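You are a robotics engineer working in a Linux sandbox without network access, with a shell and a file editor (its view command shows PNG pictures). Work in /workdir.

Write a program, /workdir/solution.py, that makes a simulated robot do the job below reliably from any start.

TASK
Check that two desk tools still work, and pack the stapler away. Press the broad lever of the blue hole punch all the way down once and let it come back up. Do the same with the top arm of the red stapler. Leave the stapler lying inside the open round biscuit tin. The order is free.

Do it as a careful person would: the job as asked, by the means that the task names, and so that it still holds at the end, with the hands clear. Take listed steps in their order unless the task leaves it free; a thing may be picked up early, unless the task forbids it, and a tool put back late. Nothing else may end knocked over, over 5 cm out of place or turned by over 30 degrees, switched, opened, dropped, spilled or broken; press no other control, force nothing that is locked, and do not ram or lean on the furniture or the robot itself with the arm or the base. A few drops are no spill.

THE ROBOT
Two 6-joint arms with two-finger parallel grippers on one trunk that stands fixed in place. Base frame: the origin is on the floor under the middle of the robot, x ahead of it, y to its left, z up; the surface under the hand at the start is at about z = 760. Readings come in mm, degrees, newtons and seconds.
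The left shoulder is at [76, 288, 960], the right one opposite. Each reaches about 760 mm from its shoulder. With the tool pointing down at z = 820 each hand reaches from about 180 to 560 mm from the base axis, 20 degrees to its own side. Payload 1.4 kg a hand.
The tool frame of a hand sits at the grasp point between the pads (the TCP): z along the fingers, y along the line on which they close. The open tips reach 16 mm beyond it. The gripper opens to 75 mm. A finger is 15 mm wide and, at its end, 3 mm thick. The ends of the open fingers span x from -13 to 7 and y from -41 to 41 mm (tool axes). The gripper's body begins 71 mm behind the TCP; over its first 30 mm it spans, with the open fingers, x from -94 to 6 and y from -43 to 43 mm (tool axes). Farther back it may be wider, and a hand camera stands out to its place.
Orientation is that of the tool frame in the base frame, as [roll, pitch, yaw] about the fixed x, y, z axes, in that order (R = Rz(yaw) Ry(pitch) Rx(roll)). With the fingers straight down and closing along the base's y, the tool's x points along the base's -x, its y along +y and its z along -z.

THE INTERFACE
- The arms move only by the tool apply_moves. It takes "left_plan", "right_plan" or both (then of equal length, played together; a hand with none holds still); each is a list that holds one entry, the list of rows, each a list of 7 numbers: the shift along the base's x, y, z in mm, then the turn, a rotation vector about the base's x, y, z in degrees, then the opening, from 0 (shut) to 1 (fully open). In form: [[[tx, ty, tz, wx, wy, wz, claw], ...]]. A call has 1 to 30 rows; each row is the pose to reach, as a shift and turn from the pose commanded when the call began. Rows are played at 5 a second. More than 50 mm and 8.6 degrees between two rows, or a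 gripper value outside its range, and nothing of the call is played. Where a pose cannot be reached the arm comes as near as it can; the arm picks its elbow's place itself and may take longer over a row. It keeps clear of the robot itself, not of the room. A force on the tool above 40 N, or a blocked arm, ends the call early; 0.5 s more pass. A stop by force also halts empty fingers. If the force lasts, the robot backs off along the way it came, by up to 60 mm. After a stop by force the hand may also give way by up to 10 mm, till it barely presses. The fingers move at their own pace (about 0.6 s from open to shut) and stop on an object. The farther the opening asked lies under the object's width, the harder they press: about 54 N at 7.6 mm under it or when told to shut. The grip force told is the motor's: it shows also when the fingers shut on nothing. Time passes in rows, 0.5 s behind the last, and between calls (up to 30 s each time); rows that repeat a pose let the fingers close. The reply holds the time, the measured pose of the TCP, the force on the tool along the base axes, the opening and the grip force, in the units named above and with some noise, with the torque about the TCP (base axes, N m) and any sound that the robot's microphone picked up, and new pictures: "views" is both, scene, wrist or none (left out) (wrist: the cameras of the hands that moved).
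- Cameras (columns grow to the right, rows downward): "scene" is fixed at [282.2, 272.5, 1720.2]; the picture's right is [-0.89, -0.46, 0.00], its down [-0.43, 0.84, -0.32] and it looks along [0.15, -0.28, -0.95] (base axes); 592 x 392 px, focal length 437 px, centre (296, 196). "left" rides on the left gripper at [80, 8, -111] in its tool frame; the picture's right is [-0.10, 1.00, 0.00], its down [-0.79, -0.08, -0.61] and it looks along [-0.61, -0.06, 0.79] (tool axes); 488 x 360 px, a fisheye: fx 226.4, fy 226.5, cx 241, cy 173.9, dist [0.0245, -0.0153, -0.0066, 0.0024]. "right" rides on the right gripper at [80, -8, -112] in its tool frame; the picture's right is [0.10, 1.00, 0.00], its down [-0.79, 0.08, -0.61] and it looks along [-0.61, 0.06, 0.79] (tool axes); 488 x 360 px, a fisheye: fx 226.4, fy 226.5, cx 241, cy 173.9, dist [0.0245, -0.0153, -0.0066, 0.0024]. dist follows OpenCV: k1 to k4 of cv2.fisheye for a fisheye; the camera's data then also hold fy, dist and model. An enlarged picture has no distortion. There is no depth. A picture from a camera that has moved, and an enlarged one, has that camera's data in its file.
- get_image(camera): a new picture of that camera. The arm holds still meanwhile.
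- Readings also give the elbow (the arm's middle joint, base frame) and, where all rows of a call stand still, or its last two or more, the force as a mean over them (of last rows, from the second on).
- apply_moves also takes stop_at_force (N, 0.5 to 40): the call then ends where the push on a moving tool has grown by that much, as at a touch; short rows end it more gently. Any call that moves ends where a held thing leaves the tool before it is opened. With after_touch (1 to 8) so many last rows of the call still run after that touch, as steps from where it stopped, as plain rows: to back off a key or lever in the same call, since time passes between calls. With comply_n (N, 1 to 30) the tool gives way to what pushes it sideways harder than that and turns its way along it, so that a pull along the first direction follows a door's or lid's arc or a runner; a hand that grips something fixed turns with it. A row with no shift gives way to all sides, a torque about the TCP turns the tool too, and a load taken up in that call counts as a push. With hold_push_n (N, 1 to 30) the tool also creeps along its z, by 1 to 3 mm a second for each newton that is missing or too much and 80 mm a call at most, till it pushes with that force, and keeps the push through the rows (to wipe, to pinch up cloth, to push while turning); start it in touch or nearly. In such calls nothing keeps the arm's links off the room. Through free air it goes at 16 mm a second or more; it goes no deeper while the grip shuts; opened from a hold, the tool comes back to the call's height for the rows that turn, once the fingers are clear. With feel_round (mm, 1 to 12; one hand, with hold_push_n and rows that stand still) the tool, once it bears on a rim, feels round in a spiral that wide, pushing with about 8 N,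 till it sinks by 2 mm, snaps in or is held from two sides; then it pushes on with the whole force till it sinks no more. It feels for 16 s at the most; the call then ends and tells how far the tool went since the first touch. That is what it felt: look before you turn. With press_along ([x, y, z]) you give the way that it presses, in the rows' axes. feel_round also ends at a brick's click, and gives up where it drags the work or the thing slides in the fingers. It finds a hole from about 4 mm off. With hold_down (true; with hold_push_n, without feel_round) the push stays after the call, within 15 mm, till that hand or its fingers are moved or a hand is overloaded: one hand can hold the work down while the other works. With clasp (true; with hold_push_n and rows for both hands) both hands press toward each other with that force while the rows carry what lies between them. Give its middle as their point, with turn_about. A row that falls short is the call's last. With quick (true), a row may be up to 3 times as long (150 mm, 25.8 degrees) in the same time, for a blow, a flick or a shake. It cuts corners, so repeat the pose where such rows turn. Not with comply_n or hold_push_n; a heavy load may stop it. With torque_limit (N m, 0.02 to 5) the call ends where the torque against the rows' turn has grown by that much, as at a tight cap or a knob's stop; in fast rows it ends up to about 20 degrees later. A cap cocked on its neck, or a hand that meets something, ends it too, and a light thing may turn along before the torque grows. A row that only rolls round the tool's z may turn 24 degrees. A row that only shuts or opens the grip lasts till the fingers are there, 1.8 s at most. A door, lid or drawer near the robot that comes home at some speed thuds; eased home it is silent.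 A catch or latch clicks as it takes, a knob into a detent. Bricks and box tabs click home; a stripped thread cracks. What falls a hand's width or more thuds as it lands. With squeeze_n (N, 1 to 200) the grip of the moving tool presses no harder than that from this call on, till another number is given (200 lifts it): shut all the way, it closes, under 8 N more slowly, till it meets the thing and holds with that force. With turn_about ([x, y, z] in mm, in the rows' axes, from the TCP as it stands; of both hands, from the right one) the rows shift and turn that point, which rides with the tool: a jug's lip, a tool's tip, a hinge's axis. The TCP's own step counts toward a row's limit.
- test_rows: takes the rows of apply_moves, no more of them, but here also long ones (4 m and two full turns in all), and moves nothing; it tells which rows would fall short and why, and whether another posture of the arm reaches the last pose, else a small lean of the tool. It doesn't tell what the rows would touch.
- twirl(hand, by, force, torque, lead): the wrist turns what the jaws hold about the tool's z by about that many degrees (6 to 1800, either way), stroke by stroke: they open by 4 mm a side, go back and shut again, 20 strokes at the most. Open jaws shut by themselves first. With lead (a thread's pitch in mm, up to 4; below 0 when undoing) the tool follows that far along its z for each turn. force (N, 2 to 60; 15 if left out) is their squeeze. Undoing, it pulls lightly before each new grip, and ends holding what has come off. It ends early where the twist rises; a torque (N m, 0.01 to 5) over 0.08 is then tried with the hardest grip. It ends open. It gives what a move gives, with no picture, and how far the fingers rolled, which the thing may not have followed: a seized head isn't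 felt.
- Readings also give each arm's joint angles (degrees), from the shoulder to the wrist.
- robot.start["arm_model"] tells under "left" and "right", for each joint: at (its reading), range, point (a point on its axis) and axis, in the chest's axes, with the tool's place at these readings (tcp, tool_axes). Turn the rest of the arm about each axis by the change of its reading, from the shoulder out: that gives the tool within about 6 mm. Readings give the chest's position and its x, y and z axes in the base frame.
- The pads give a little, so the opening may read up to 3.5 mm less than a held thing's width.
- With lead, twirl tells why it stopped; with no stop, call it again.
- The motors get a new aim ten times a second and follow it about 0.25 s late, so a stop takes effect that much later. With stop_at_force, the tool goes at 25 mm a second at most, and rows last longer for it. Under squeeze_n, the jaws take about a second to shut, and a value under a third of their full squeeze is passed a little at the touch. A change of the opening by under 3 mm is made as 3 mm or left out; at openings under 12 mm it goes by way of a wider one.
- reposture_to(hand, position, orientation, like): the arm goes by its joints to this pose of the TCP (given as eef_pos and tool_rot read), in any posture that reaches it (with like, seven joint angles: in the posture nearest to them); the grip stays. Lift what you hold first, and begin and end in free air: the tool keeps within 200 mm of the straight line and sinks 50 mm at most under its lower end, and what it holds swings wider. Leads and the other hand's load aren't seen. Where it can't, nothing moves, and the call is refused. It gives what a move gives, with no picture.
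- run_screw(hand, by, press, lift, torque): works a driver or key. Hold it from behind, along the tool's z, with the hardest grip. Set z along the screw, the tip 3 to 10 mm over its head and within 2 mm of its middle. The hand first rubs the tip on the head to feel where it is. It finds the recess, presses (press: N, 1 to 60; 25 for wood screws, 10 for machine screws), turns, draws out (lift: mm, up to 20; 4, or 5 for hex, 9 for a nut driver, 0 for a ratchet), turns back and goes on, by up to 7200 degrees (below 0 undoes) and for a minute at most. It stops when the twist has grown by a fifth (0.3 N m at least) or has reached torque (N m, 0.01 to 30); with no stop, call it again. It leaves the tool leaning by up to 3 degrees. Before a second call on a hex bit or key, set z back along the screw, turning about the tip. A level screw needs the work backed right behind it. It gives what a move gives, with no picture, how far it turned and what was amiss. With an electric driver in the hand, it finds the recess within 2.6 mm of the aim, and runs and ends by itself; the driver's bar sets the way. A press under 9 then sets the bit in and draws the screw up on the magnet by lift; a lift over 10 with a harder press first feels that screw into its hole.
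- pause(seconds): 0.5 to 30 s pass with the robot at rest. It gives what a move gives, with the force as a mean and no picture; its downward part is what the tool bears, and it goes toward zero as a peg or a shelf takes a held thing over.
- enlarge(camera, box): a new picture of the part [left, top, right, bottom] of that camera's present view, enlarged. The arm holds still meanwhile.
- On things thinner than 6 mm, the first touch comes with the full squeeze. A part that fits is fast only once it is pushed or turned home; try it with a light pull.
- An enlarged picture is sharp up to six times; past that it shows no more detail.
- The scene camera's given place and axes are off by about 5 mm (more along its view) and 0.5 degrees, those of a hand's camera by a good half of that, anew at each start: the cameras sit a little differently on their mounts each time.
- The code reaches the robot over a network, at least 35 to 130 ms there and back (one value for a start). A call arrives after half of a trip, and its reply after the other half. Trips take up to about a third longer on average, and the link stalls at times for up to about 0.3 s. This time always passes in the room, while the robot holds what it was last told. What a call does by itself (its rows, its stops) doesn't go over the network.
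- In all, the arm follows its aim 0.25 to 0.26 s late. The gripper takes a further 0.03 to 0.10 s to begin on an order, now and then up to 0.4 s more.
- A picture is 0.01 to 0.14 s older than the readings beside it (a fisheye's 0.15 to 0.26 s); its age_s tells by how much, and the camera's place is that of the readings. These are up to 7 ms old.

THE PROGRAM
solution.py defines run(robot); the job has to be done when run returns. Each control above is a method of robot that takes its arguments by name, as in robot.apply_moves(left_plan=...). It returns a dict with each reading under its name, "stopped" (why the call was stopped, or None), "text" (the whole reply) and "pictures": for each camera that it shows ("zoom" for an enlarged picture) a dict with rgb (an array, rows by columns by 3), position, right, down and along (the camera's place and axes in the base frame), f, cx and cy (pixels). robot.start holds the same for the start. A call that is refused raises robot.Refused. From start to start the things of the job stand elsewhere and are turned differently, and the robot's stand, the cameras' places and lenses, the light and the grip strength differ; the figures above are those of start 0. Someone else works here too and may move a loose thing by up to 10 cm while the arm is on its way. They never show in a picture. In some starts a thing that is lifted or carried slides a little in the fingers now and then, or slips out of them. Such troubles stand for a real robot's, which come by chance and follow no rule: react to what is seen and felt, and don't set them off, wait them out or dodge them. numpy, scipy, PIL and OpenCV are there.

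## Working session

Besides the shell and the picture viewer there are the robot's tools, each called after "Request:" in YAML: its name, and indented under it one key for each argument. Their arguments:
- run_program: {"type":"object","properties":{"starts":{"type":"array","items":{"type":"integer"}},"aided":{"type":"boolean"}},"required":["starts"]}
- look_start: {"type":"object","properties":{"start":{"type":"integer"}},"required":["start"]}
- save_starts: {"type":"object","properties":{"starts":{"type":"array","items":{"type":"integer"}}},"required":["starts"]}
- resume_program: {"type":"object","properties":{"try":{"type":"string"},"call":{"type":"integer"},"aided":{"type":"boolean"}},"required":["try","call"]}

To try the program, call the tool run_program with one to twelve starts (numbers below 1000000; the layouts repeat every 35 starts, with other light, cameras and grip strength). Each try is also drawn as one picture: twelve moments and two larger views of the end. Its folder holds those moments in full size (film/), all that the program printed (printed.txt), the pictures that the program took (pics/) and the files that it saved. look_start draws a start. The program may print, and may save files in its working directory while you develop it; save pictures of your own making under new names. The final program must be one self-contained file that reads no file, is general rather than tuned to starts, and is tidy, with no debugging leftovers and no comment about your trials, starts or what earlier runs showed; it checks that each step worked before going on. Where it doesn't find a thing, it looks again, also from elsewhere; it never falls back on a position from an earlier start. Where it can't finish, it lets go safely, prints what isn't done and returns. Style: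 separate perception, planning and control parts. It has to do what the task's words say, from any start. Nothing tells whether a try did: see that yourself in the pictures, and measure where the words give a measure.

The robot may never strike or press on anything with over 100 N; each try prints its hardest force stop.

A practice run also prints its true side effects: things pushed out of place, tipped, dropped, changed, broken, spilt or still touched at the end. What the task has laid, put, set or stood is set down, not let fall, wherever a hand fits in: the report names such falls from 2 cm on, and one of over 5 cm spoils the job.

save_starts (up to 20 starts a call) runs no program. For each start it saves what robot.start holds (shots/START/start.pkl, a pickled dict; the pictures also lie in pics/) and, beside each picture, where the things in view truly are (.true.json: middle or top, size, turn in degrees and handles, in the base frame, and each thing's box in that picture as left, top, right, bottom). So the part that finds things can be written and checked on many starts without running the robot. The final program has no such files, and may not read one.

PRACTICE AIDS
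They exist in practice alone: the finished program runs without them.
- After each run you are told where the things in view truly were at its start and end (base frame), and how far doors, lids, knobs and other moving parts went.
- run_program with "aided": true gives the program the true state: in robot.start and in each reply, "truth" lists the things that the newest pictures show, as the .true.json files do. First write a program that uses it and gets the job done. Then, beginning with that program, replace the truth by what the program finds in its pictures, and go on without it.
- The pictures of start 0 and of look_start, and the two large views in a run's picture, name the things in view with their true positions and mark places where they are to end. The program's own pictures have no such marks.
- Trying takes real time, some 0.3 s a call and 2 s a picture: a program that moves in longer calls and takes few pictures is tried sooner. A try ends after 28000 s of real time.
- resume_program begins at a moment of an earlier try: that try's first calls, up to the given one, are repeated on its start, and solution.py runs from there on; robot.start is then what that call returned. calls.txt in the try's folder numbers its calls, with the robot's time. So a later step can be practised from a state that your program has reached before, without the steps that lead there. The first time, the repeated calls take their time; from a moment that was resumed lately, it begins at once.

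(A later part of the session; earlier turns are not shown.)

```bash
cd /workdir && ls && wc -l src/* dev/* && cat src/a_common.py src/b1_view.py
```

```text
dev
pics
runs
shots
solution.py
src
start0
    109 src/a_common.py
    113 src/b1_view.py
    319 src/b2_find.py
    108 src/c1_chain.py
    182 src/c2_plan.py
    113 src/d1_arm.py
    155 src/d2_job.py
     37 dev/base.py
     47 dev/bfing.py
      1 dev/build.sh
     60 dev/bundle.py
     18 dev/col.py
     26 dev/e1.py
     21 dev/e2.py
     15 dev/e3.py
     27 dev/e4.py
     11 dev/grip.py
     23 dev/k.py
     24 dev/kin.py
     12 dev/lst.py
   7002 dev/m1.png
  12562 dev/m2.png
   3777 dev/m_hole.png
   6796 dev/m_stap.png
     12 dev/mont.py
      8 dev/note.py
     44 dev/o1.txt
     27 dev/o2.txt
     14 dev/stiff.py
     16 dev/t1.py
     13 dev/t2.py
     19 dev/tap.py
     14 dev/tips.py
     13 dev/v1.py
     15 dev/wrap.py
  31753 total
"""Test the hole punch and the stapler, and leave the stapler in the biscuit tin.

The scene camera finds the things; a hand's camera then finds them again from
close by, relative to the fingers, just before each touch. Where no single arm
reaches both the stapler and the tin, one arm sets it down for the other.
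Lengths are in mm, angles in degrees, forces in N; poses are 4 x 4 matrices.
"""
from dataclasses import dataclass, replace

import cv2
import numpy as np
from scipy import ndimage
from scipy.optimize import least_squares
from scipy.spatial.transform import Rotation

HANDS = ("left", "right")
TABLE_Z = 760.0
FULL_OPENING = 75.0
TIN_RADIUS, TIN_HEIGHT, TIN_FLOOR = 97.5, 85.0, 2.0
WORK_AREA = np.array([[170.0, -620.0], [790.0, 620.0]])  # least and greatest x and y
WORST_MISFIT = 1.6


class Trouble(Exception):
    """A step of the job did not work."""


# =============================================================================
# Geometry
# =============================================================================

def euler(order, *angles):
    angles = np.stack(np.broadcast_arrays(*angles), -1).astype(float)
    turns = Rotation.from_euler(order, angles.reshape(-1, len(order)), degrees=True)
    return turns.as_matrix().reshape(angles.shape[:-1] + (3, 3))


def turn_matrix(vector):
    vector = np.asarray(vector, float)
    turns = Rotation.from_rotvec(vector.reshape(-1, 3), degrees=True)
    return turns.as_matrix().reshape(vector.shape[:-1] + (3, 3))


def turn_between(start, end):
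    """The rotation vector, about the base axes, from one pose to another."""
    turn = end[..., :3, :3] @ np.swapaxes(start[..., :3, :3], -1, -2)
    return Rotation.from_matrix(turn).as_rotvec(degrees=True)


def make_pose(position, rotation=np.eye(3)):
    position = np.asarray(position, float)
    pose = np.zeros(np.broadcast_shapes(position.shape[:-1], rotation.shape[:-2]) + (4, 4))
    pose[..., :3, :3], pose[..., :3, 3], pose[..., 3, 3] = rotation, position, 1.0
    return pose


def table_pose(x, y, yaw=0.0, height=0.0):
    position = np.stack(np.broadcast_arrays(x, y, TABLE_Z + height), -1)
    return make_pose(position, euler("Z", yaw))


def tool_pose(position, heading, tilt):
    """Fingers down, then leant by `tilt` toward `heading`; they close across it."""
    return make_pose(position, euler("ZY", heading, 180.0 - np.asarray(tilt)))


def place_of(pose):
    return pose[..., :3, 3]


def yaw_of(pose):
    return np.degrees(np.arctan2(pose[..., 1, 0], pose[..., 0, 0]))


def wrapped(angle):
    return (angle + 180.0) % 360.0 - 180.0


def shifted(pose, shift):
    return make_pose(place_of(pose) + shift, pose[..., :3, :3])


def raised(pose, height):
    return shifted(pose, np.multiply.outer(height, [0.0, 0.0, 1.0]))


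def turned(pose, vector):
    return make_pose(place_of(pose), turn_matrix(vector) @ pose[..., :3, :3])


def transform(pose, points):
    return np.asarray(points) @ np.swapaxes(pose[..., :3, :3], -1, -2) + pose[..., None, :3, 3]


def distance(one, other):
    return np.linalg.norm(place_of(one) - place_of(other), axis=-1)


def between(start, end, count=25):
    """Poses on the straight way from one pose to another, both included."""
    share = np.linspace(0.0, 1.0, count)[:, None]
    line = shifted(start, share * (place_of(end) - place_of(start)))
    return turned(line, share * turn_between(start, end))


def unit(vectors):
    return vectors / (np.linalg.norm(vectors, axis=-1, keepdims=True) + 1e-9)


# =============================================================================
# Perception
# =============================================================================

class View:
    """A picture with its camera model and colour classes."""

    def __init__(self, picture):
        self.origin = np.array(picture["position"], float)
        self.axes = np.array([picture[name] for name in ("right", "down", "along")], float)
        self.focal = np.array([picture["f"], picture.get("fy", picture["f"])])
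        self.centre = np.array([picture["cx"], picture["cy"]]) - 0.5
        self.fisheye = picture.get("model") == "fisheye"
        if self.fisheye:
            self.angles = np.linspace(0.0, 1.7, 200)
            self.radii = self.angles * np.polyval([*picture["dist"][::-1], 1.0], self.angles**2)
        self.rgb = cv2.GaussianBlur(np.asarray(picture["rgb"], np.float32) / 255, (0, 0), 0.8)
        self.size = np.array(self.rgb.shape[1::-1])

        hue, saturation, self.brightness = cv2.split(cv2.cvtColor(self.rgb, cv2.COLOR_RGB2HSV))
        hue, chroma = wrapped(hue), saturation * self.brightness
        self.masks = {
            "red": (hue > -25) & (hue < 11) & (saturation > 0.3) & (chroma > 0.12),
            "blue": (hue > -165) & (hue < -105) & (saturation > 0.18) & (chroma > 0.07),
            "wood": (hue >= 11) & (hue < 38) & (saturation > 0.5) & (chroma > 0.1),
        }

    def pixels(self, points):
        local = (np.asarray(points) - self.origin) @ self.axes.T
        if not self.fisheye:
            return self.centre + self.focal * local[..., :2] / local[..., 2:]
        angle = np.arctan2(np.linalg.norm(local[..., :2], axis=-1), local[..., 2])
        radius = np.interp(angle, self.angles, self.radii)
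        return self.centre + self.focal * unit(local[..., :2]) * radius[..., None]

    def rays(self, pixels):
        flat = (np.asarray(pixels, float) - self.centre) / self.focal
        radius = np.linalg.norm(flat, axis=-1, keepdims=True)
        angle = np.interp(radius, self.radii, self.angles) if self.fisheye else np.arctan(radius)
        return np.concatenate([unit(flat) * np.sin(angle), np.cos(angle)], -1) @ self.axes

    def at_height(self, pixels, height):
        """Where the pixels' rays meet the level `height` above the table."""
        rays = self.rays(pixels)
        drop = TABLE_Z + height - self.origin[2]
        return self.origin + rays * drop / np.minimum(rays[..., 2:], -0.02)

    def sample(self, image, points, outside=0.0):
        """The values of an image of this view at points in the room."""
        pixels = np.moveaxis(self.pixels(points), -1, 0)[::-1]
        return ndimage.map_coordinates(np.asarray(image, np.float32), pixels, order=1, cval=outside)

    def shows(self, points):
        pixels = self.pixels(points)
        return ((pixels >= 0) & (pixels <= self.size - 1)).all(-1)


def disc(radius):
    return cv2.getStructuringElement(cv2.MORPH_ELLIPSE, (2 * int(radius) + 1,) * 2)


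def opened(mask, radius):
    return cv2.morphologyEx(mask.astype(np.uint8), cv2.MORPH_OPEN, disc(radius)) > 0


def grown(mask, radius):
    return cv2.dilate(mask.astype(np.uint8), disc(radius)) > 0


def border_pixels(mask, usable, most=250):
    """Points halfway between usable pixels inside and outside a mask."""
    across = np.argwhere((mask[:, 1:] != mask[:, :-1]) & usable[:, 1:]) + [0.0, 0.5]
    down = np.argwhere((mask[1:] != mask[:-1]) & usable[1:]) + [0.5, 0.0]
    points = np.concatenate([across, down])[:, ::-1]
    return np.random.default_rng(0).permutation(points)[:most]


def mirrored(half):
    half = np.array(half, float)
    return np.concatenate([half, half * [1, -1, 1]])


def slab(length, width, radius, height):
    """Corners of a plate with rounded corners that lies on the table."""
    arc = np.radians([0, 45, 90])
    corner = np.column_stack([np.cos(arc), np.sin(arc)]) * radius + [length / 2, width / 2] - radius
    return mirrored([(side * x, y, z) for x, y in corner for side in (1, -1) for z in (1, height)])


def outline_gaps(parts, pose, origin, rays):
    """How far each ray passes outside (+) or inside (-) the outline of convex parts."""
    reach = np.linalg.norm(transform(pose, parts[0]).mean(0) - origin)
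    gaps = []
    for part in parts:
        corners = transform(pose, part) - origin
        ahead = unit(unit(corners).mean(0))
        side = unit(np.cross(ahead, np.eye(3)[np.abs(ahead).argmin()]))
        flat = corners @ np.array([side, np.cross(ahead, side)]).T / (corners @ ahead)[:, None]
        ring = corners[cv2.convexHull(flat.astype(np.float32), returnPoints=False)[:, 0]]
        gaps.append((rays @ unit(np.cross(np.roll(ring, -1, 0), ring)).T).max(1))
    return reach * np.min(gaps, axis=0)


def silhouette(view, parts, pose):
    """The pixels that convex parts cover."""
    mask = np.zeros(view.size[::-1], np.uint8)
    for part in parts:
        corners = transform(pose, part)
        points = ((corners + corners[:, None]) / 2).reshape(-1, 3)
        cv2.fillConvexPoly(mask, cv2.convexHull(view.pixels(points).round().astype(np.int32)), 1)
    return mask > 0
```

```bash
cd /workdir && cat src/b2_find.py
```

```text
@dataclass(frozen=True, eq=False)
class DeskTool:
    """A lever tool as convex parts; x points to the lever's free end, z up from its foot."""

    name: str
    colour: str
    painted: list  # the coloured parts, the lever first
    foot: np.ndarray
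    hinge: np.ndarray
    swing: float  # how far the lever goes down
    press_point: np.ndarray
    rests: list  # the ways it can lie on the table, upright first

    @property
    def corners(self):
        return np.concatenate([*self.painted, self.foot])

    def lever_motion(self, share):
        """What moves the lever down by a share of its whole way."""
        return make_pose(self.hinge, euler("Y", share * self.swing)) @ make_pose(-self.hinge)

    def pressed(self):
        lever = transform(self.lever_motion(1.0), self.painted[0])
        return replace(self, painted=[lever, *self.painted[1:]])


STAPLER = DeskTool(
    name="stapler", colour="red",
    painted=[mirrored([
        (-71.5, 11, 24.5), (-73, 9.5, 36), (-67, 17, 27.5), (-68, 17, 35), (-65, 11, 43),
        (-1, 18.5, 40), (-2.5, 18, 49.5), (0, 12, 55), (43.5, 18, 45), (39.5, 17.5, 52),
        (41.5, 11, 58.5), (62.5, 16, 45), (63, 15.5, 52.5), (69.5, 7.5, 45.5), (68.5, 6, 54.5),
        (61, 8.5, 58)])],
    foot=slab(150, 38, 9, 7), hinge=np.array([-59.0, 0.0, 24.0]), swing=9.0,
    press_point=np.array([46.0, 0.0, 57.0]),
    rests=[np.eye(4), *(make_pose([0, 26 * side, 19], euler("X", 90 * side)) for side in (1, -1))])

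PUNCH = DeskTool(
    name="hole punch", colour="blue",
    painted=[mirrored([(-32.5, 53, 33.5), (-31, 51, 35.5), (3, 53, 58), (-1, 54.5, 48),
                       (44.5, 53, 70), (45.5, 53, 60.5), (48, 26.5, 70.5), (49.5, 29.5, 59),
                       (20.5, 30, 69.5)]),
             mirrored([(-43, 51, 11), (-44.5, 51, 30.5), (-38, 47, 37), (1, 52, 13.5),
                       (-5, 51, 35.5)])],
    foot=slab(105, 115, 9, 10), hinge=np.array([-29.0, 0.0, 34.0]), swing=16.0,
    press_point=np.array([34.0, 0.0, 71.0]), rests=[np.eye(4)])


@dataclass
class Sighting:
    """How a thing in a picture differs from a guess: shifted, then turned about a pivot."""

    shift: np.ndarray
    turn: np.ndarray
    pose: np.ndarray
    misfit: float  # mean distance between the outline seen and the model's


def displaced(pose, pivot, change):
    motion = make_pose([0, 0, 0], turn_matrix(change[3:])) @ make_pose(change[:3])
    return pivot @ motion @ np.linalg.inv(pivot) @ pose


def solve(gaps, change, spread, tolerance):
    """The change that closes most gaps, ignores those far beyond tolerance and stays likely."""
    def errors(values):
        gap = gaps(values) / tolerance
        return np.concatenate([0.5 * np.sign(gap) * np.sqrt(np.log1p(gap**2)), values / spread])
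    return least_squares(errors, change, x_scale=np.minimum(spread, 5.0), max_nfev=25,
                         ftol=1e-3).x


def colour_patch(view, tool, near=None, height=45.0):
    """The patch of a tool's colour and of about its size, as a mask; None if there is none."""
    target = view.at_height(view.size / 2, height) if near is None else near
    scale = view.focal[0] / np.linalg.norm(target - view.origin)
    mask = ~opened(~opened(view.masks[tool.colour], 1), max(1, 3 * scale))
    labels, count = ndimage.label(opened(ndimage.binary_fill_holes(mask), max(2, 6 * scale)))
    for label in 1 + np.argsort(-np.bincount(labels.ravel(), minlength=count + 1)[1:])[:5]:
        patch = labels == label
        middle = view.at_height(np.argwhere(patch).mean(0)[::-1], height)
        area = patch.sum() * (np.linalg.norm(middle - view.origin) / view.focal[0])**2
        if near is None:
            nearby = (middle[:2] > WORK_AREA[0]).all() and (middle[:2] < WORK_AREA[1]).all()
        else:
            nearby = np.linalg.norm(middle[:2] - near[:2]) < 90.0
        if nearby and 0.25 < area / np.ptp(tool.foot, axis=0)[:2].prod() < 1.8:
            return grown(patch, 3 * scale) & ndimage.binary_fill_holes(mask)
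    return None


def fit_tool(view, tool, patch, guess, pivot, spread):
    """Fit a tool's model to the outlines of its coloured patch and of its foot on the wood."""
    def gaps(parts, rays, change):
        return outline_gaps(parts, displaced(guess, pivot, change), view.origin, rays)

    edge = view.rays(border_pixels(patch, np.ones_like(patch)))
    change = np.zeros(6)
    for tolerance in (12.0, 2.5):
        change = solve(lambda values: gaps(tool.painted, edge, values), change, spread, tolerance)

    pose = displaced(guess, pivot, change)
    scale = view.focal[0] / np.linalg.norm(place_of(pose) - view.origin)
    around = grown(silhouette(view, [tool.foot], pose), 7 * scale) & ~grown(patch, 2 + scale)
    foot = view.rays(border_pixels(opened(view.masks["wood"], 1), around, most=120))

    def all_gaps(values):
        return np.concatenate([gaps(tool.painted, edge, values), gaps([tool.foot], foot, values)])

    change = solve(all_gaps, change, spread, 1.0)
    misfit = np.minimum(np.abs(all_gaps(change)), 4.0).mean() + 0.004 * ((change / spread)**2).sum()
    return Sighting(change[:3], change[3:], displaced(guess, pivot, change), misfit)


def onto_table(view, pose, height=0.0):
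    """Slide a pose along the line of sight until it is `height` above the table."""
    return make_pose(view.at_height(view.pixels(place_of(pose)), height), pose[:3, :3])


def locate_tool(view, tool):
    """The pose of a tool that rests anywhere in the picture, or None."""
    patch = colour_patch(view, tool)
    if patch is None:
        return None
    plan = view.at_height(np.argwhere(patch)[:, ::-1], 45.0)[:, :2]
    _, (length, width), angle = cv2.minAreaRect(plan.astype(np.float32))
    yaws = angle + 90.0 * (width > length) + np.arange(0, 360, 180 if tool is STAPLER else 90)
    slant = 3.0 if view.fisheye else 0.6
    spread = np.array([30.0, 30.0, 10.0, slant, slant, 20.0])
    found = []
    for rest in tool.rests:
        middle = transform(rest, np.concatenate(tool.painted)).mean(0)
        x, y, _ = view.at_height(np.argwhere(patch).mean(0)[::-1], middle[2])
        for yaw in yaws:
            guess = table_pose(x, y, yaw) @ make_pose(-middle * [1, 1, 0]) @ rest
            seen = fit_tool(view, tool, patch, guess, table_pose(x, y), spread)
            stand = onto_table(view, seen.pose @ np.linalg.inv(rest))
            found.append((seen.misfit, table_pose(*stand[:2, 3], yaw_of(stand)) @ rest))
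    note("locate", tool.name, [round(f[0], 2) for f in found])
    misfit, pose = min(found, key=lambda entry: entry[0])
    return pose if misfit < WORST_MISFIT else None


def sight_tool(view, tool, expected, hand_pose):
    """Where a hand's camera sees a resting tool, against where it was expected; or None."""
    patch = colour_patch(view, tool, place_of(expected))
    if patch is None:
        return None
    spread = np.array([20.0, 20.0, 6.0, 3.0, 3.0, 6.0])
    seen = fit_tool(view, tool, patch, expected, make_pose(place_of(hand_pose)), spread)
    note("sight", tool.name, seen.shift, seen.turn, seen.misfit)
    return seen if seen.misfit < WORST_MISFIT else None


def sight_grip(view, grip, hand_pose):
    """The hand's pose on the stapler that it holds, which may have slid; or None."""
    expected = hand_pose @ np.linalg.inv(grip)
    patch = colour_patch(view, STAPLER, place_of(hand_pose), hand_pose[2, 3] - TABLE_Z)
    if patch is None:
        return None
    spread = np.array([6.0, 2.0, 6.0, 1.5, 5.0, 1.5])
    seen = fit_tool(view, STAPLER, patch, expected, hand_pose, spread)
    note("grip", seen.shift, seen.turn, seen.misfit)
    return np.linalg.inv(seen.pose) @ hand_pose if seen.misfit < WORST_MISFIT else None


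def plan_grid(low, high, step, height=0.0):
    """Points on a level above the table, indexed by x and y."""
    x, y = np.meshgrid(*(np.arange(a, b, step) for a, b in zip(low, high)), indexing="ij")
    return np.stack([x, y, np.full_like(x, TABLE_Z + height)], -1)


def spokes(count):
    angles = np.linspace(0.0, 2 * np.pi, count, endpoint=False)
    return np.column_stack([np.cos(angles), np.sin(angles), np.zeros(count)])


def rim_candidates(view, low, high, height, count):
    """Middles of circles of the tin's size that have an edge all round and no wood inside."""
    step, border = 3.0, 36
    grid = plan_grid(low - step * border, high + step * border, step, height)
    colours = np.stack([view.sample(plane, grid) for plane in cv2.split(view.rgb)], -1)
    metal = 1.0 - view.sample(view.masks["wood"], grid, outside=1.0)

    def at(image, offset):
        i, j = border + np.round(offset[:2] / step).astype(int)
        return image[i:i + image.shape[0] - 2 * border, j:j + image.shape[1] - 2 * border]

    def contrast(point, way):
        return np.abs(at(colours, point + way) - at(colours, point - way)).sum(-1)

    score = 0.0
    for spoke in spokes(60):
        rim, along = TIN_RADIUS * spoke, np.cross(spoke, [0, 0, 1])
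        edge = np.clip((contrast(rim, 5 * spoke) - contrast(rim, 5 * along)) / 0.15, 0, 1)
        score = score + edge * at(metal, rim - 8 * spoke) * at(metal, 0.6 * rim)
    score = ndimage.gaussian_filter(score, 0.7)
    peaks = np.argwhere(score == ndimage.maximum_filter(score, 7))
    best = peaks[np.argsort(-score[tuple(peaks.T)])[:count]]
    return at(grid, np.zeros(2))[tuple(best.T)]


def fit_rim(view, guess, pivot, spread, change):
    """Fit the tin's rim to the edges near it. Returns the sighting and the share of rim found."""
    ways = spokes(120)
    rim = TIN_RADIUS * ways + [0.0, 0.0, TIN_HEIGHT]

    def gaps(values):
        inverse = np.linalg.inv(displaced(guess, pivot, values))
        origin, slopes = transform(inverse, [view.origin])[0], rays @ inverse[:3, :3].T
        hits = origin + slopes * (TIN_HEIGHT - origin[2]) / slopes[:, 2:]
        return np.hypot(hits[:, 0], hits[:, 1]) - TIN_RADIUS

    for span in (12.0, 7.0, 5.0):
        steps = np.arange(-span, span, 0.5)
        lines = transform(displaced(guess, pivot, change), rim[:, None] + steps[:, None] * ways[:, None])
        colours = np.stack([view.sample(plane, lines) for plane in cv2.split(view.rgb)], -1)
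        slope = np.abs(ndimage.gaussian_filter1d(colours, 2.0, axis=1, order=1)).sum(-1)
        clear = view.shows(lines).all(1) & (slope.max(1) > 0.008)
        rays = unit(lines[np.arange(len(rim)), slope.argmax(1)] - view.origin)[clear]
        change = solve(gaps, change, spread, span / 4)
    close = np.abs(gaps(change)) < 1.2
    misfit = np.abs(gaps(change)).mean() if clear.any() else np.inf
    return Sighting(change[:3], change[3:], displaced(guess, pivot, change), misfit), close.sum() / len(rim)


def lid_likeness(view, pose):
    """How much a round thing looks like the tin's lid: light, with a small dark knob."""
    points = plan_grid((-85.0, -85.0), (85.0, 85.0), 2.0, TIN_HEIGHT).reshape(-1, 3)
    radius = np.linalg.norm(points[:, :2], axis=1)
    points = points + place_of(pose) * [1, 1, 0]
    light = view.sample(view.rgb[..., 1], points)
    middle = view.shows(points) & (radius < 35.0)
    spot = (light[middle] < 0.78 * np.median(light[middle])).sum() if middle.any() else 0
    face = np.percentile(light[view.shows(points) & (radius < 85.0)], 75)
    note("knob", face, spot)
    return face + (face > 0.6 and 20 < spot < 200)


def locate_tin(view):
    """The pose of the open tin anywhere in the picture, or None."""
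    slant = 3.0 if view.fisheye else 0.5
    spread = np.array([10.0, 10.0, 10.0, slant, slant, 0.1])
    found = []
    for x, y, _ in rim_candidates(view, *WORK_AREA, TIN_HEIGHT, count=5):
        guess = table_pose(x, y)
        seen, share = fit_rim(view, guess, raised(guess, TIN_HEIGHT), spread, np.zeros(6))
        if share > 0.4:
            note("tin?", place_of(seen.pose), share)
            lid = lid_likeness(view, seen.pose)
            rim = onto_table(view, raised(seen.pose, TIN_HEIGHT), TIN_HEIGHT)
            if lid < 1.0:
                found.append((share - lid, table_pose(*rim[:2, 3])))
    return max(found, key=lambda entry: entry[0])[1] if found else None


def sight_tin(view, expected, hand_pose):
    """Where a hand's camera sees the tin, against where it was expected; or None."""
    middle, pivot = expected[:2, 3], make_pose(place_of(hand_pose))
    spread = np.array([20.0, 20.0, 7.0, 3.0, 3.0, 0.1])
    fits = []
    for rise in (-10.0, 0.0, 10.0):
        for x, y, _ in rim_candidates(view, middle - 45, middle + 45, TIN_HEIGHT + rise, count=2):
            change = np.array([x - middle[0], y - middle[1], rise, 0.0, 0.0, 0.0])
            fits.append(fit_rim(view, expected, pivot, spread, change))
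    seen, share = max(fits, key=lambda fit: fit[1])
    note("sight tin", seen.shift, seen.turn, seen.misfit, [round(f[1], 2) for f in fits])
    return seen if share > 0.3 else None


class TableMap:
    """Distances to the table's edge and to whatever else lies on it."""

    STEP = 3.0

    def __init__(self, view, known):
        """`known` masks the things whose shapes are dealt with elsewhere."""
        grid = plan_grid(*WORK_AREA, self.STEP)
        wood = view.sample(view.masks["wood"], grid) > 0.5
        labels, count = ndimage.label(opened(~opened(~wood, 2), 7))
        if count == 0:
            raise Trouble("the table is not in sight")
        areas = np.bincount(labels.ravel())[1:]
        wide = np.isin(labels, 1 + np.flatnonzero(areas > 0.2 * areas.max()))
        top = np.zeros(wood.shape, np.uint8)
        cv2.fillConvexPoly(top, cv2.convexHull(np.argwhere(wide)[:, ::-1].astype(np.int32)), 1)
        clutter = opened((top > 0) & ~wood & (view.sample(known, grid) < 0.5), 2)
        self.to_edge = self.STEP * (ndimage.distance_transform_edt(top)
                                    - ndimage.distance_transform_edt(1 - top))
        self.to_clutter = self.STEP * ndimage.distance_transform_edt(~clutter)

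    def least(self, distances, points):
        """The least value of one of the distance maps under each set of points."""
        cells = np.moveaxis((points[..., :2] - WORK_AREA[0]) / self.STEP, -1, 0)
        return ndimage.map_coordinates(distances, cells, order=1, mode="nearest").min(-1)


@dataclass
class Layout:
    """Where the things are, as the scene camera has it."""

    punch: np.ndarray
    stapler: np.ndarray
    tin: np.ndarray
    table: TableMap

    def pose_of(self, tool):
        return self.punch if tool is PUNCH else self.stapler


def map_table(view, punch, stapler, tin):
    wall = np.concatenate([TIN_RADIUS * spokes(24) + [0, 0, z] for z in (0.0, TIN_HEIGHT)])
    known = np.zeros(view.size[::-1], bool)
    for corners, pose in ((PUNCH.corners, punch), (STAPLER.corners, stapler), (wall, tin)):
        if pose is not None:
            known |= silhouette(view, [corners], pose)
    return TableMap(view, grown(known, 3))
```

```bash
cd /workdir && cat src/c1_chain.py src/c2_plan.py
```

```text
# =============================================================================
# Planning
# =============================================================================

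FINGERTIP = np.array([2.0, 0.0, 15.0])
PRESS_OPENING, CLEAR_OPENING = 13.0, 66.0
GREATEST_PUSH = 33.0
LOW_CARRY, HIGH_CARRY = 22.0, TIN_HEIGHT + 25.0


class Chain:
    """Closed-form kinematics of an arm.

    Its six angles are the shoulder's swivel, the upper arm's lean from upright,
    the bends of elbow and wrist, and the tool's swing and roll.
    """

    MARGINS = np.array([5.0, 5.0, 0.0, 3.0, 8.0, 6.0])
    LEAST_BEND = 17.0
    STIFFNESS = np.array([80.0, 80.0, 80.0, 10.0, 10.0, 10.0]) * 1000  # N mm / rad

    def __init__(self, model, chest):
        moving = [0, 1, 3, 4, 5, 6]
        points = np.array(model["point"])[moving] + chest
        axes = np.array(model["axis"])[moving]
        tool = make_pose(np.add(model["tcp"], chest), np.array(model["tool_axes"]).T)
        wrist = points[5] + axes[5] * (axes[5] @ (points[4] - points[5]))
        self.base = np.append(points[0, :2], points[1, 2])
        self.shoulder = np.linalg.norm(points[1] - self.base)
        self.links = np.linalg.norm(np.diff([*points[1:4], wrist], axis=0), axis=1)
        self.tool_offset = (place_of(tool) - wrist) @ tool[:3, :3]

        angles = self.angles(tool)
        frame = euler("ZY", angles[0], angles[1:4].sum())
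        own_axes = [[0, 0, 1], *[frame[:, 1]] * 3, frame[:, 0], tool[:3, 2]]
        signs = np.sign((axes * own_axes).sum(1))
        spans = (np.array(model["range"]) - np.array(model["at"])[:, None])[moving]
        low, high = np.sort(angles[:, None] + signs[:, None] * spans).T
        self.low, self.high = low + self.MARGINS, high - self.MARGINS
        self.low[2] = self.LEAST_BEND

    def pose(self, angles):
        angles = np.asarray(angles, float)
        swivel, slopes = angles[..., 0], np.cumsum(angles[..., 1:4], -1)
        out = self.shoulder + np.sin(np.radians(slopes)) @ self.links
        wrist = np.stack([out * np.cos(np.radians(swivel)), out * np.sin(np.radians(swivel)),
                          np.cos(np.radians(slopes)) @ self.links], -1)
        rotation = euler("ZYX", swivel, slopes[..., 2], angles[..., 4]) @ euler("Z", angles[..., 5])
        return make_pose(self.base + wrist + rotation @ self.tool_offset, rotation)

    def angles(self, pose):
        """The elbow-up posture for a pose; the elbow is straight where it is too far."""
        upper, fore, drop = self.links
        wrist = place_of(pose) - pose[..., :3, :3] @ self.tool_offset - self.base
        swivel = np.arctan2(wrist[..., 1], wrist[..., 0])
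        cos, sin = np.cos(swivel)[..., None], np.sin(swivel)[..., None]
        outward = cos * pose[..., 0, :3] + sin * pose[..., 1, :3]
        across = cos * pose[..., 1, :3] - sin * pose[..., 0, :3]
        slope = np.arctan2(outward[..., 2], pose[..., 2, 2]) % (2 * np.pi)
        out = np.hypot(wrist[..., 0], wrist[..., 1]) - self.shoulder - drop * np.sin(slope)
        up = wrist[..., 2] - drop * np.cos(slope)
        bend = np.arccos(np.clip((out**2 + up**2 - upper**2 - fore**2) / (2 * upper * fore), -1, 1))
        lean = np.arctan2(out, up) - np.arctan2(fore * np.sin(bend), upper + fore * np.cos(bend))
        swing = -np.arcsin(np.clip(across[..., 2], -1, 1))
        roll = np.arctan2(across[..., 0], across[..., 1])
        return np.degrees(np.stack([swivel, lean, bend, slope - lean - bend, swing, roll], -1))

    def slack(self, pose):
        """Degrees left to the nearest joint limit; below zero where out of reach."""
        angles = self.angles(pose)
        return np.minimum(angles - self.low, self.high - angles).min(-1)

    def bearing(self, position):
        offset = position - self.base
        return np.degrees(np.arctan2(offset[..., 1], offset[..., 0]))

    def leant(self, pose, lean):
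        """The pose with its fingers leant away from the shoulder, which adds reach."""
        axis = unit(np.cross(place_of(pose) - self.base, [0.0, 0.0, 1.0]))
        return turned(pose, axis * np.asarray(lean)[..., None])

    def needed_lean(self, pose, leans=np.arange(0.0, 61.0, 1.0)):
        """The first of some leans that brings a pose within reach; infinite if none does."""
        poses = pose.reshape(-1, 4, 4)
        needed = np.full(len(poses), np.inf)
        for lean in leans:
            left = np.flatnonzero(np.isinf(needed))
            if len(left):
                needed[left[self.slack(self.leant(poses[left], lean)) >= 0]] = lean
        return needed.reshape(pose.shape[:-2])

    def within_reach(self, pose):
        lean = self.needed_lean(pose)
        if not np.isfinite(lean).all():
            raise Trouble("a pose is out of reach")
        return self.leant(pose, lean)

    def joint_way(self, start, end):
        return self.pose(np.linspace(self.angles(start), self.angles(end), 40))

    def pushing(self, pose, force):
        """The aim with which the soft joints, held at `pose`, exert `force` at the fingertip."""
        angles, nudge = self.angles(pose), 0.01
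        tips = transform(self.pose(angles + nudge * np.eye(7, 6)), [FINGERTIP])[:, 0]
        levers = (tips[:6] - tips[6]) / np.radians(nudge)
        return self.pose(angles + np.degrees(np.asarray(force) @ levers.T / self.STIFFNESS))


def hand_outline():
    """Points on the outside of the open fingers and of the camera, in the tool frame."""
    sections = [(15, -8, 3, 2), (-3, -17, 6, 2), (-20, -28, 10, 2), (-40, -45, 17, 3), (-60, -90, 25, 4)]
    finger = [(x, CLEAR_OPENING / 2 + thickness, z)
              for z, back, thickness, count in sections for x in np.linspace(back, 7, count)]
    camera = [(30, 4, -120), (55, 4, -120), (71, 18, -118), (89, 18, -104), (103, 18, -122)]
    return mirrored(finger + camera)


HAND_OUTLINE = hand_outline()
STAPLER_OUTLINE = mirrored([(x, 19, 0) for x in np.linspace(-75, 75, 7)])


def clearance(points, layout):
    """The least distance from each set of points to the hole punch and the tin's wall."""
    def box_distance(beyond):
        return np.linalg.norm(np.maximum(beyond, 0), axis=-1) + np.minimum(beyond.max(-1), 0)

    local = (points - place_of(layout.punch)) @ layout.punch[:3, :3]
    to_punch = box_distance(np.abs(local) - PUNCH.corners.max(0))
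    local = points - place_of(layout.tin)
    wall = np.abs(np.hypot(local[..., 0], local[..., 1]) - TIN_RADIUS) - 1.5
    to_tin = box_distance(np.stack([wall, local[..., 2] - TIN_HEIGHT], -1))
    return np.minimum(to_punch, to_tin).min(-1)


def shortfall(value, wanted, scale, least=-np.inf):
    """A cost that grows as a value falls short of what is wanted."""
    return np.where(value < least, np.inf, (np.maximum(wanted - value, 0.0) / scale)**2)


def reach_cost(chain, hand_poses):
    """Zero where a pose leaves the arm reach to spare for corrections."""
    lean = chain.needed_lean(hand_poses, (-6, -3, 0, 3, 6, 10, 15, 20, 25, 30))
    roll = np.abs(chain.angles(hand_poses)[..., 5])
    return shortfall(-lean, 6.0, 6.0) + shortfall(-roll, -90.0, 10.0)


def holding_cost(chain, hand_poses, layout):
    """How awkward it is to take or release the stapler with the hand at these poses."""
    room = clearance(transform(hand_poses, HAND_OUTLINE), layout)
    return reach_cost(chain, raised(hand_poses, LOW_CARRY)) + shortfall(room, 28.0, 10.0, least=-6.0)


def upright_grips():
    """Poses of the hand on the sides of the standing stapler's arm, and their costs."""
    along, heading, tilt = (values.ravel() for values in np.meshgrid(
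        [-15.0, 0.0, 15.0], [0.0, 180.0], np.arange(-14.0, 36.0, 7.0)))
    grips = tool_pose(np.column_stack([along, 0 * along, 34.0 + 0.13 * along]), heading, tilt)
    return grips, ((tilt - 7.0) / 20.0)**2 + (along / 15.0)**2


def plan_press(chains, layout, tool):
    """The hand, and its pose as it first touches the lever."""
    pose = layout.pose_of(tool)
    point = transform(pose, [tool.press_point])[0]
    options = []
    for hand, chain in chains.items():
        # Two fingertips astride the stapler's narrow back cannot slip off it.
        headings = yaw_of(pose) + np.array([0, 180]) if tool is STAPLER else [chain.bearing(point)]
        heading, skew, tilt = (values.ravel() for values in np.meshgrid(
            headings, np.arange(-45.0, 46.0, 15.0), np.arange(0.0, 41.0, 5.0)))
        touches = tool_pose(point, heading + skew, tilt) @ make_pose(-FINGERTIP)
        costs = holding_cost(chain, touches, layout) + ((tilt - 10) / 15)**2 + (skew / 25)**2
        options += [(cost, hand, touch) for cost, touch in zip(costs, touches) if np.isfinite(cost)]
    for cost, hand, touch in sorted(options, key=lambda option: option[0]):
        chain = chains[hand]
        deepest = chain.within_reach(raised(touch, -20.0))
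        if chain.slack(chain.pushing(deepest, [0.0, 0.0, -GREATEST_PUSH])) >= 0:
            note("plan press", tool.name, hand, cost, chain.angles(touch))
            return hand, touch
    raise Trouble(f"no hand can press the {tool.name} where it stands")


@dataclass
class Transfer:
    """One hand's move of the stapler: into the tin, or to a spot on the way there."""

    hand: str
    grip: np.ndarray  # the hand's pose in the stapler's frame
    goal: np.ndarray
    into_tin: bool


def tin_goals(chain, grips, layout):
    """For each grip, the best pose of the stapler in the tin and its cost."""
    goals = table_pose(*layout.tin[:2, 3], np.arange(0.0, 360.0, 10.0), TIN_FLOOR)
    hands = goals[:, None] @ grips
    costs = holding_cost(chain, hands, layout) + 0.3 * reach_cost(chain, raised(hands, HIGH_CARRY))
    costs += (chain.angles(hands)[..., 5] / 150.0)**2
    return goals[costs.argmin(0)], costs.min(0)


def free_spots(chains, layout, most=700):
    """Poses in which the stapler can stand on bare table, near enough to be passed on."""
    places = plan_grid(*WORK_AREA, 12.0).reshape(-1, 3)
    far = np.max([np.linalg.norm((places - chain.base)[:, :2], axis=1) for chain in chains], axis=0)
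    usable = (far < 590.0) & (layout.table.least(layout.table.to_edge, places[:, None]) > 30.0)
    usable &= np.linalg.norm(places - place_of(layout.tin), axis=1) > TIN_RADIUS
    yaws = np.arange(0.0, 360.0, 10.0)
    spots = table_pose(places[usable, :1], places[usable, 1:2], yaws).reshape(-1, 4, 4)
    outlines = transform(spots, STAPLER_OUTLINE)
    costs = (shortfall(layout.table.least(layout.table.to_edge, outlines), 55.0, 15.0, least=15.0)
             + shortfall(layout.table.least(layout.table.to_clutter, outlines), 30.0, 8.0)
             + shortfall(clearance(outlines, layout), 45.0, 15.0, least=12.0))
    best = np.argsort(costs + np.repeat(shortfall(-far[usable], -470.0, 30.0), len(yaws)))[:most]
    return spots[best], costs[best]


def plan_transfer(chains, layout, held=None):
    """The next move of the stapler toward the tin; `held` is a transfer that has begun."""
    grips, grip_costs = upright_grips()
    options = []
    for hand, chain in chains.items():
        if held is None:
            own, taking = grips, grip_costs + holding_cost(chain, layout.stapler @ grips, layout)
        else:
            own, taking = held.grip[None], np.array([0.0 if hand == held.hand else np.inf])
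        own, taking = own[np.isfinite(taking)], taking[np.isfinite(taking)]
        if not len(own):
            continue
        goals, packing = tin_goals(chain, own, layout)
        best = np.argmin(taking + packing)
        options.append((taking[best] + packing[best], Transfer(hand, own[best], goals[best], True)))

        for other in chains.values():
            packing = grip_costs + tin_goals(other, grips, layout)[1]
            useful = np.isfinite(packing)
            spots, spot_costs = free_spots([chain, other], layout) if useful.any() else ([], [])
            if not len(spots):
                continue
            rest = (holding_cost(other, spots[:, None] @ grips[useful], layout) + packing[useful]).min(1)
            costs = taking + holding_cost(chain, spots[:, None] @ own, layout) + (spot_costs + rest)[:, None]
            spot, best = np.unravel_index(costs.argmin(), costs.shape)
            options.append((costs[spot, best] + 2.0, Transfer(hand, own[best], spots[spot], False)))
    note("options", [(c, t.hand, t.into_tin) for c, t in options])
    cost, transfer = min(options, key=lambda option: option[0], default=(np.inf, None))
    if not np.isfinite(cost):
        raise Trouble("the arms cannot bring the stapler to the tin from where it is")
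    note("plan", transfer.hand, place_of(transfer.grip), transfer.grip[:3, 2] * 57, place_of(transfer.goal), yaw_of(transfer.goal), transfer.into_tin)
    return transfer


def plan_carry(chain, layout, start, transfer):
    """The stapler's way from above `start` to above its goal: low if there is room, else high."""
    share = np.linspace(0.0, 1.0, 21)
    ends = np.array([start, transfer.goal])
    bearings = chain.bearing(place_of(ends))
    rolls = wrapped(yaw_of(ends @ transfer.grip) + 180.0 - bearings)
    turn = np.diff(bearings + rolls)[0]
    timings = np.array([share, share**3, 1 - (1 - share)**3])
    line = place_of(start) + np.outer(share, place_of(transfer.goal) - place_of(start))
    upright = make_pose([0, 0, 0], euler("Z", (timings - 1) * turn) @ transfer.goal[:3, :3])
    if not transfer.into_tin:
        bows = plan_grid((-120, -120), (121, 121), 24.0).reshape(-1, 3) * [1, 1, 0]
        places = line + bows[:, None] * (4 * share * (1 - share))[:, None]
        ways = raised(shifted(upright, places[:, None]), LOW_CARRY).reshape(-1, len(share), 4, 4)
        room = clearance(transform(ways, STAPLER_OUTLINE), layout)
        middles = place_of(ways)[..., None, :]
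        costs = (shortfall(room, 45.0, 12.0, least=min(15.0, room[0, 0] - 1, room[0, -1] - 1))
                 + shortfall(layout.table.least(layout.table.to_edge, middles), 60.0, 15.0)
                 + shortfall(layout.table.least(layout.table.to_clutter, middles), 50.0, 25.0)
                 + 0.5 * holding_cost(chain, ways @ transfer.grip, layout)).mean(1)
        costs += distance(ways[:, 1:], ways[:, :-1]).sum(1) / 200.0
        note("carry", costs.min(), room[costs.argmin()].min(), turn)
        if np.isfinite(costs.min()):
            return ways[costs.argmin()]
    return raised(shifted(upright[0], line), HIGH_CARRY)


def carrying_poses(chain, way, grip):
    """Hand poses within reach for a way of the stapler; a leant stapler is held higher."""
    hands = chain.within_reach(way @ grip)
    lowest = transform(hands @ np.linalg.inv(grip), STAPLER.corners)[..., 2].min(-1)
    return raised(hands, np.maximum(transform(way, STAPLER.corners)[..., 2].min(-1) - lowest, 0.0))


def lies_in_tin(stapler, tin):
    outline = transform(stapler, STAPLER_OUTLINE) - place_of(tin)
    return np.hypot(outline[:, 0], outline[:, 1]).max() < TIN_RADIUS + 10.0
```

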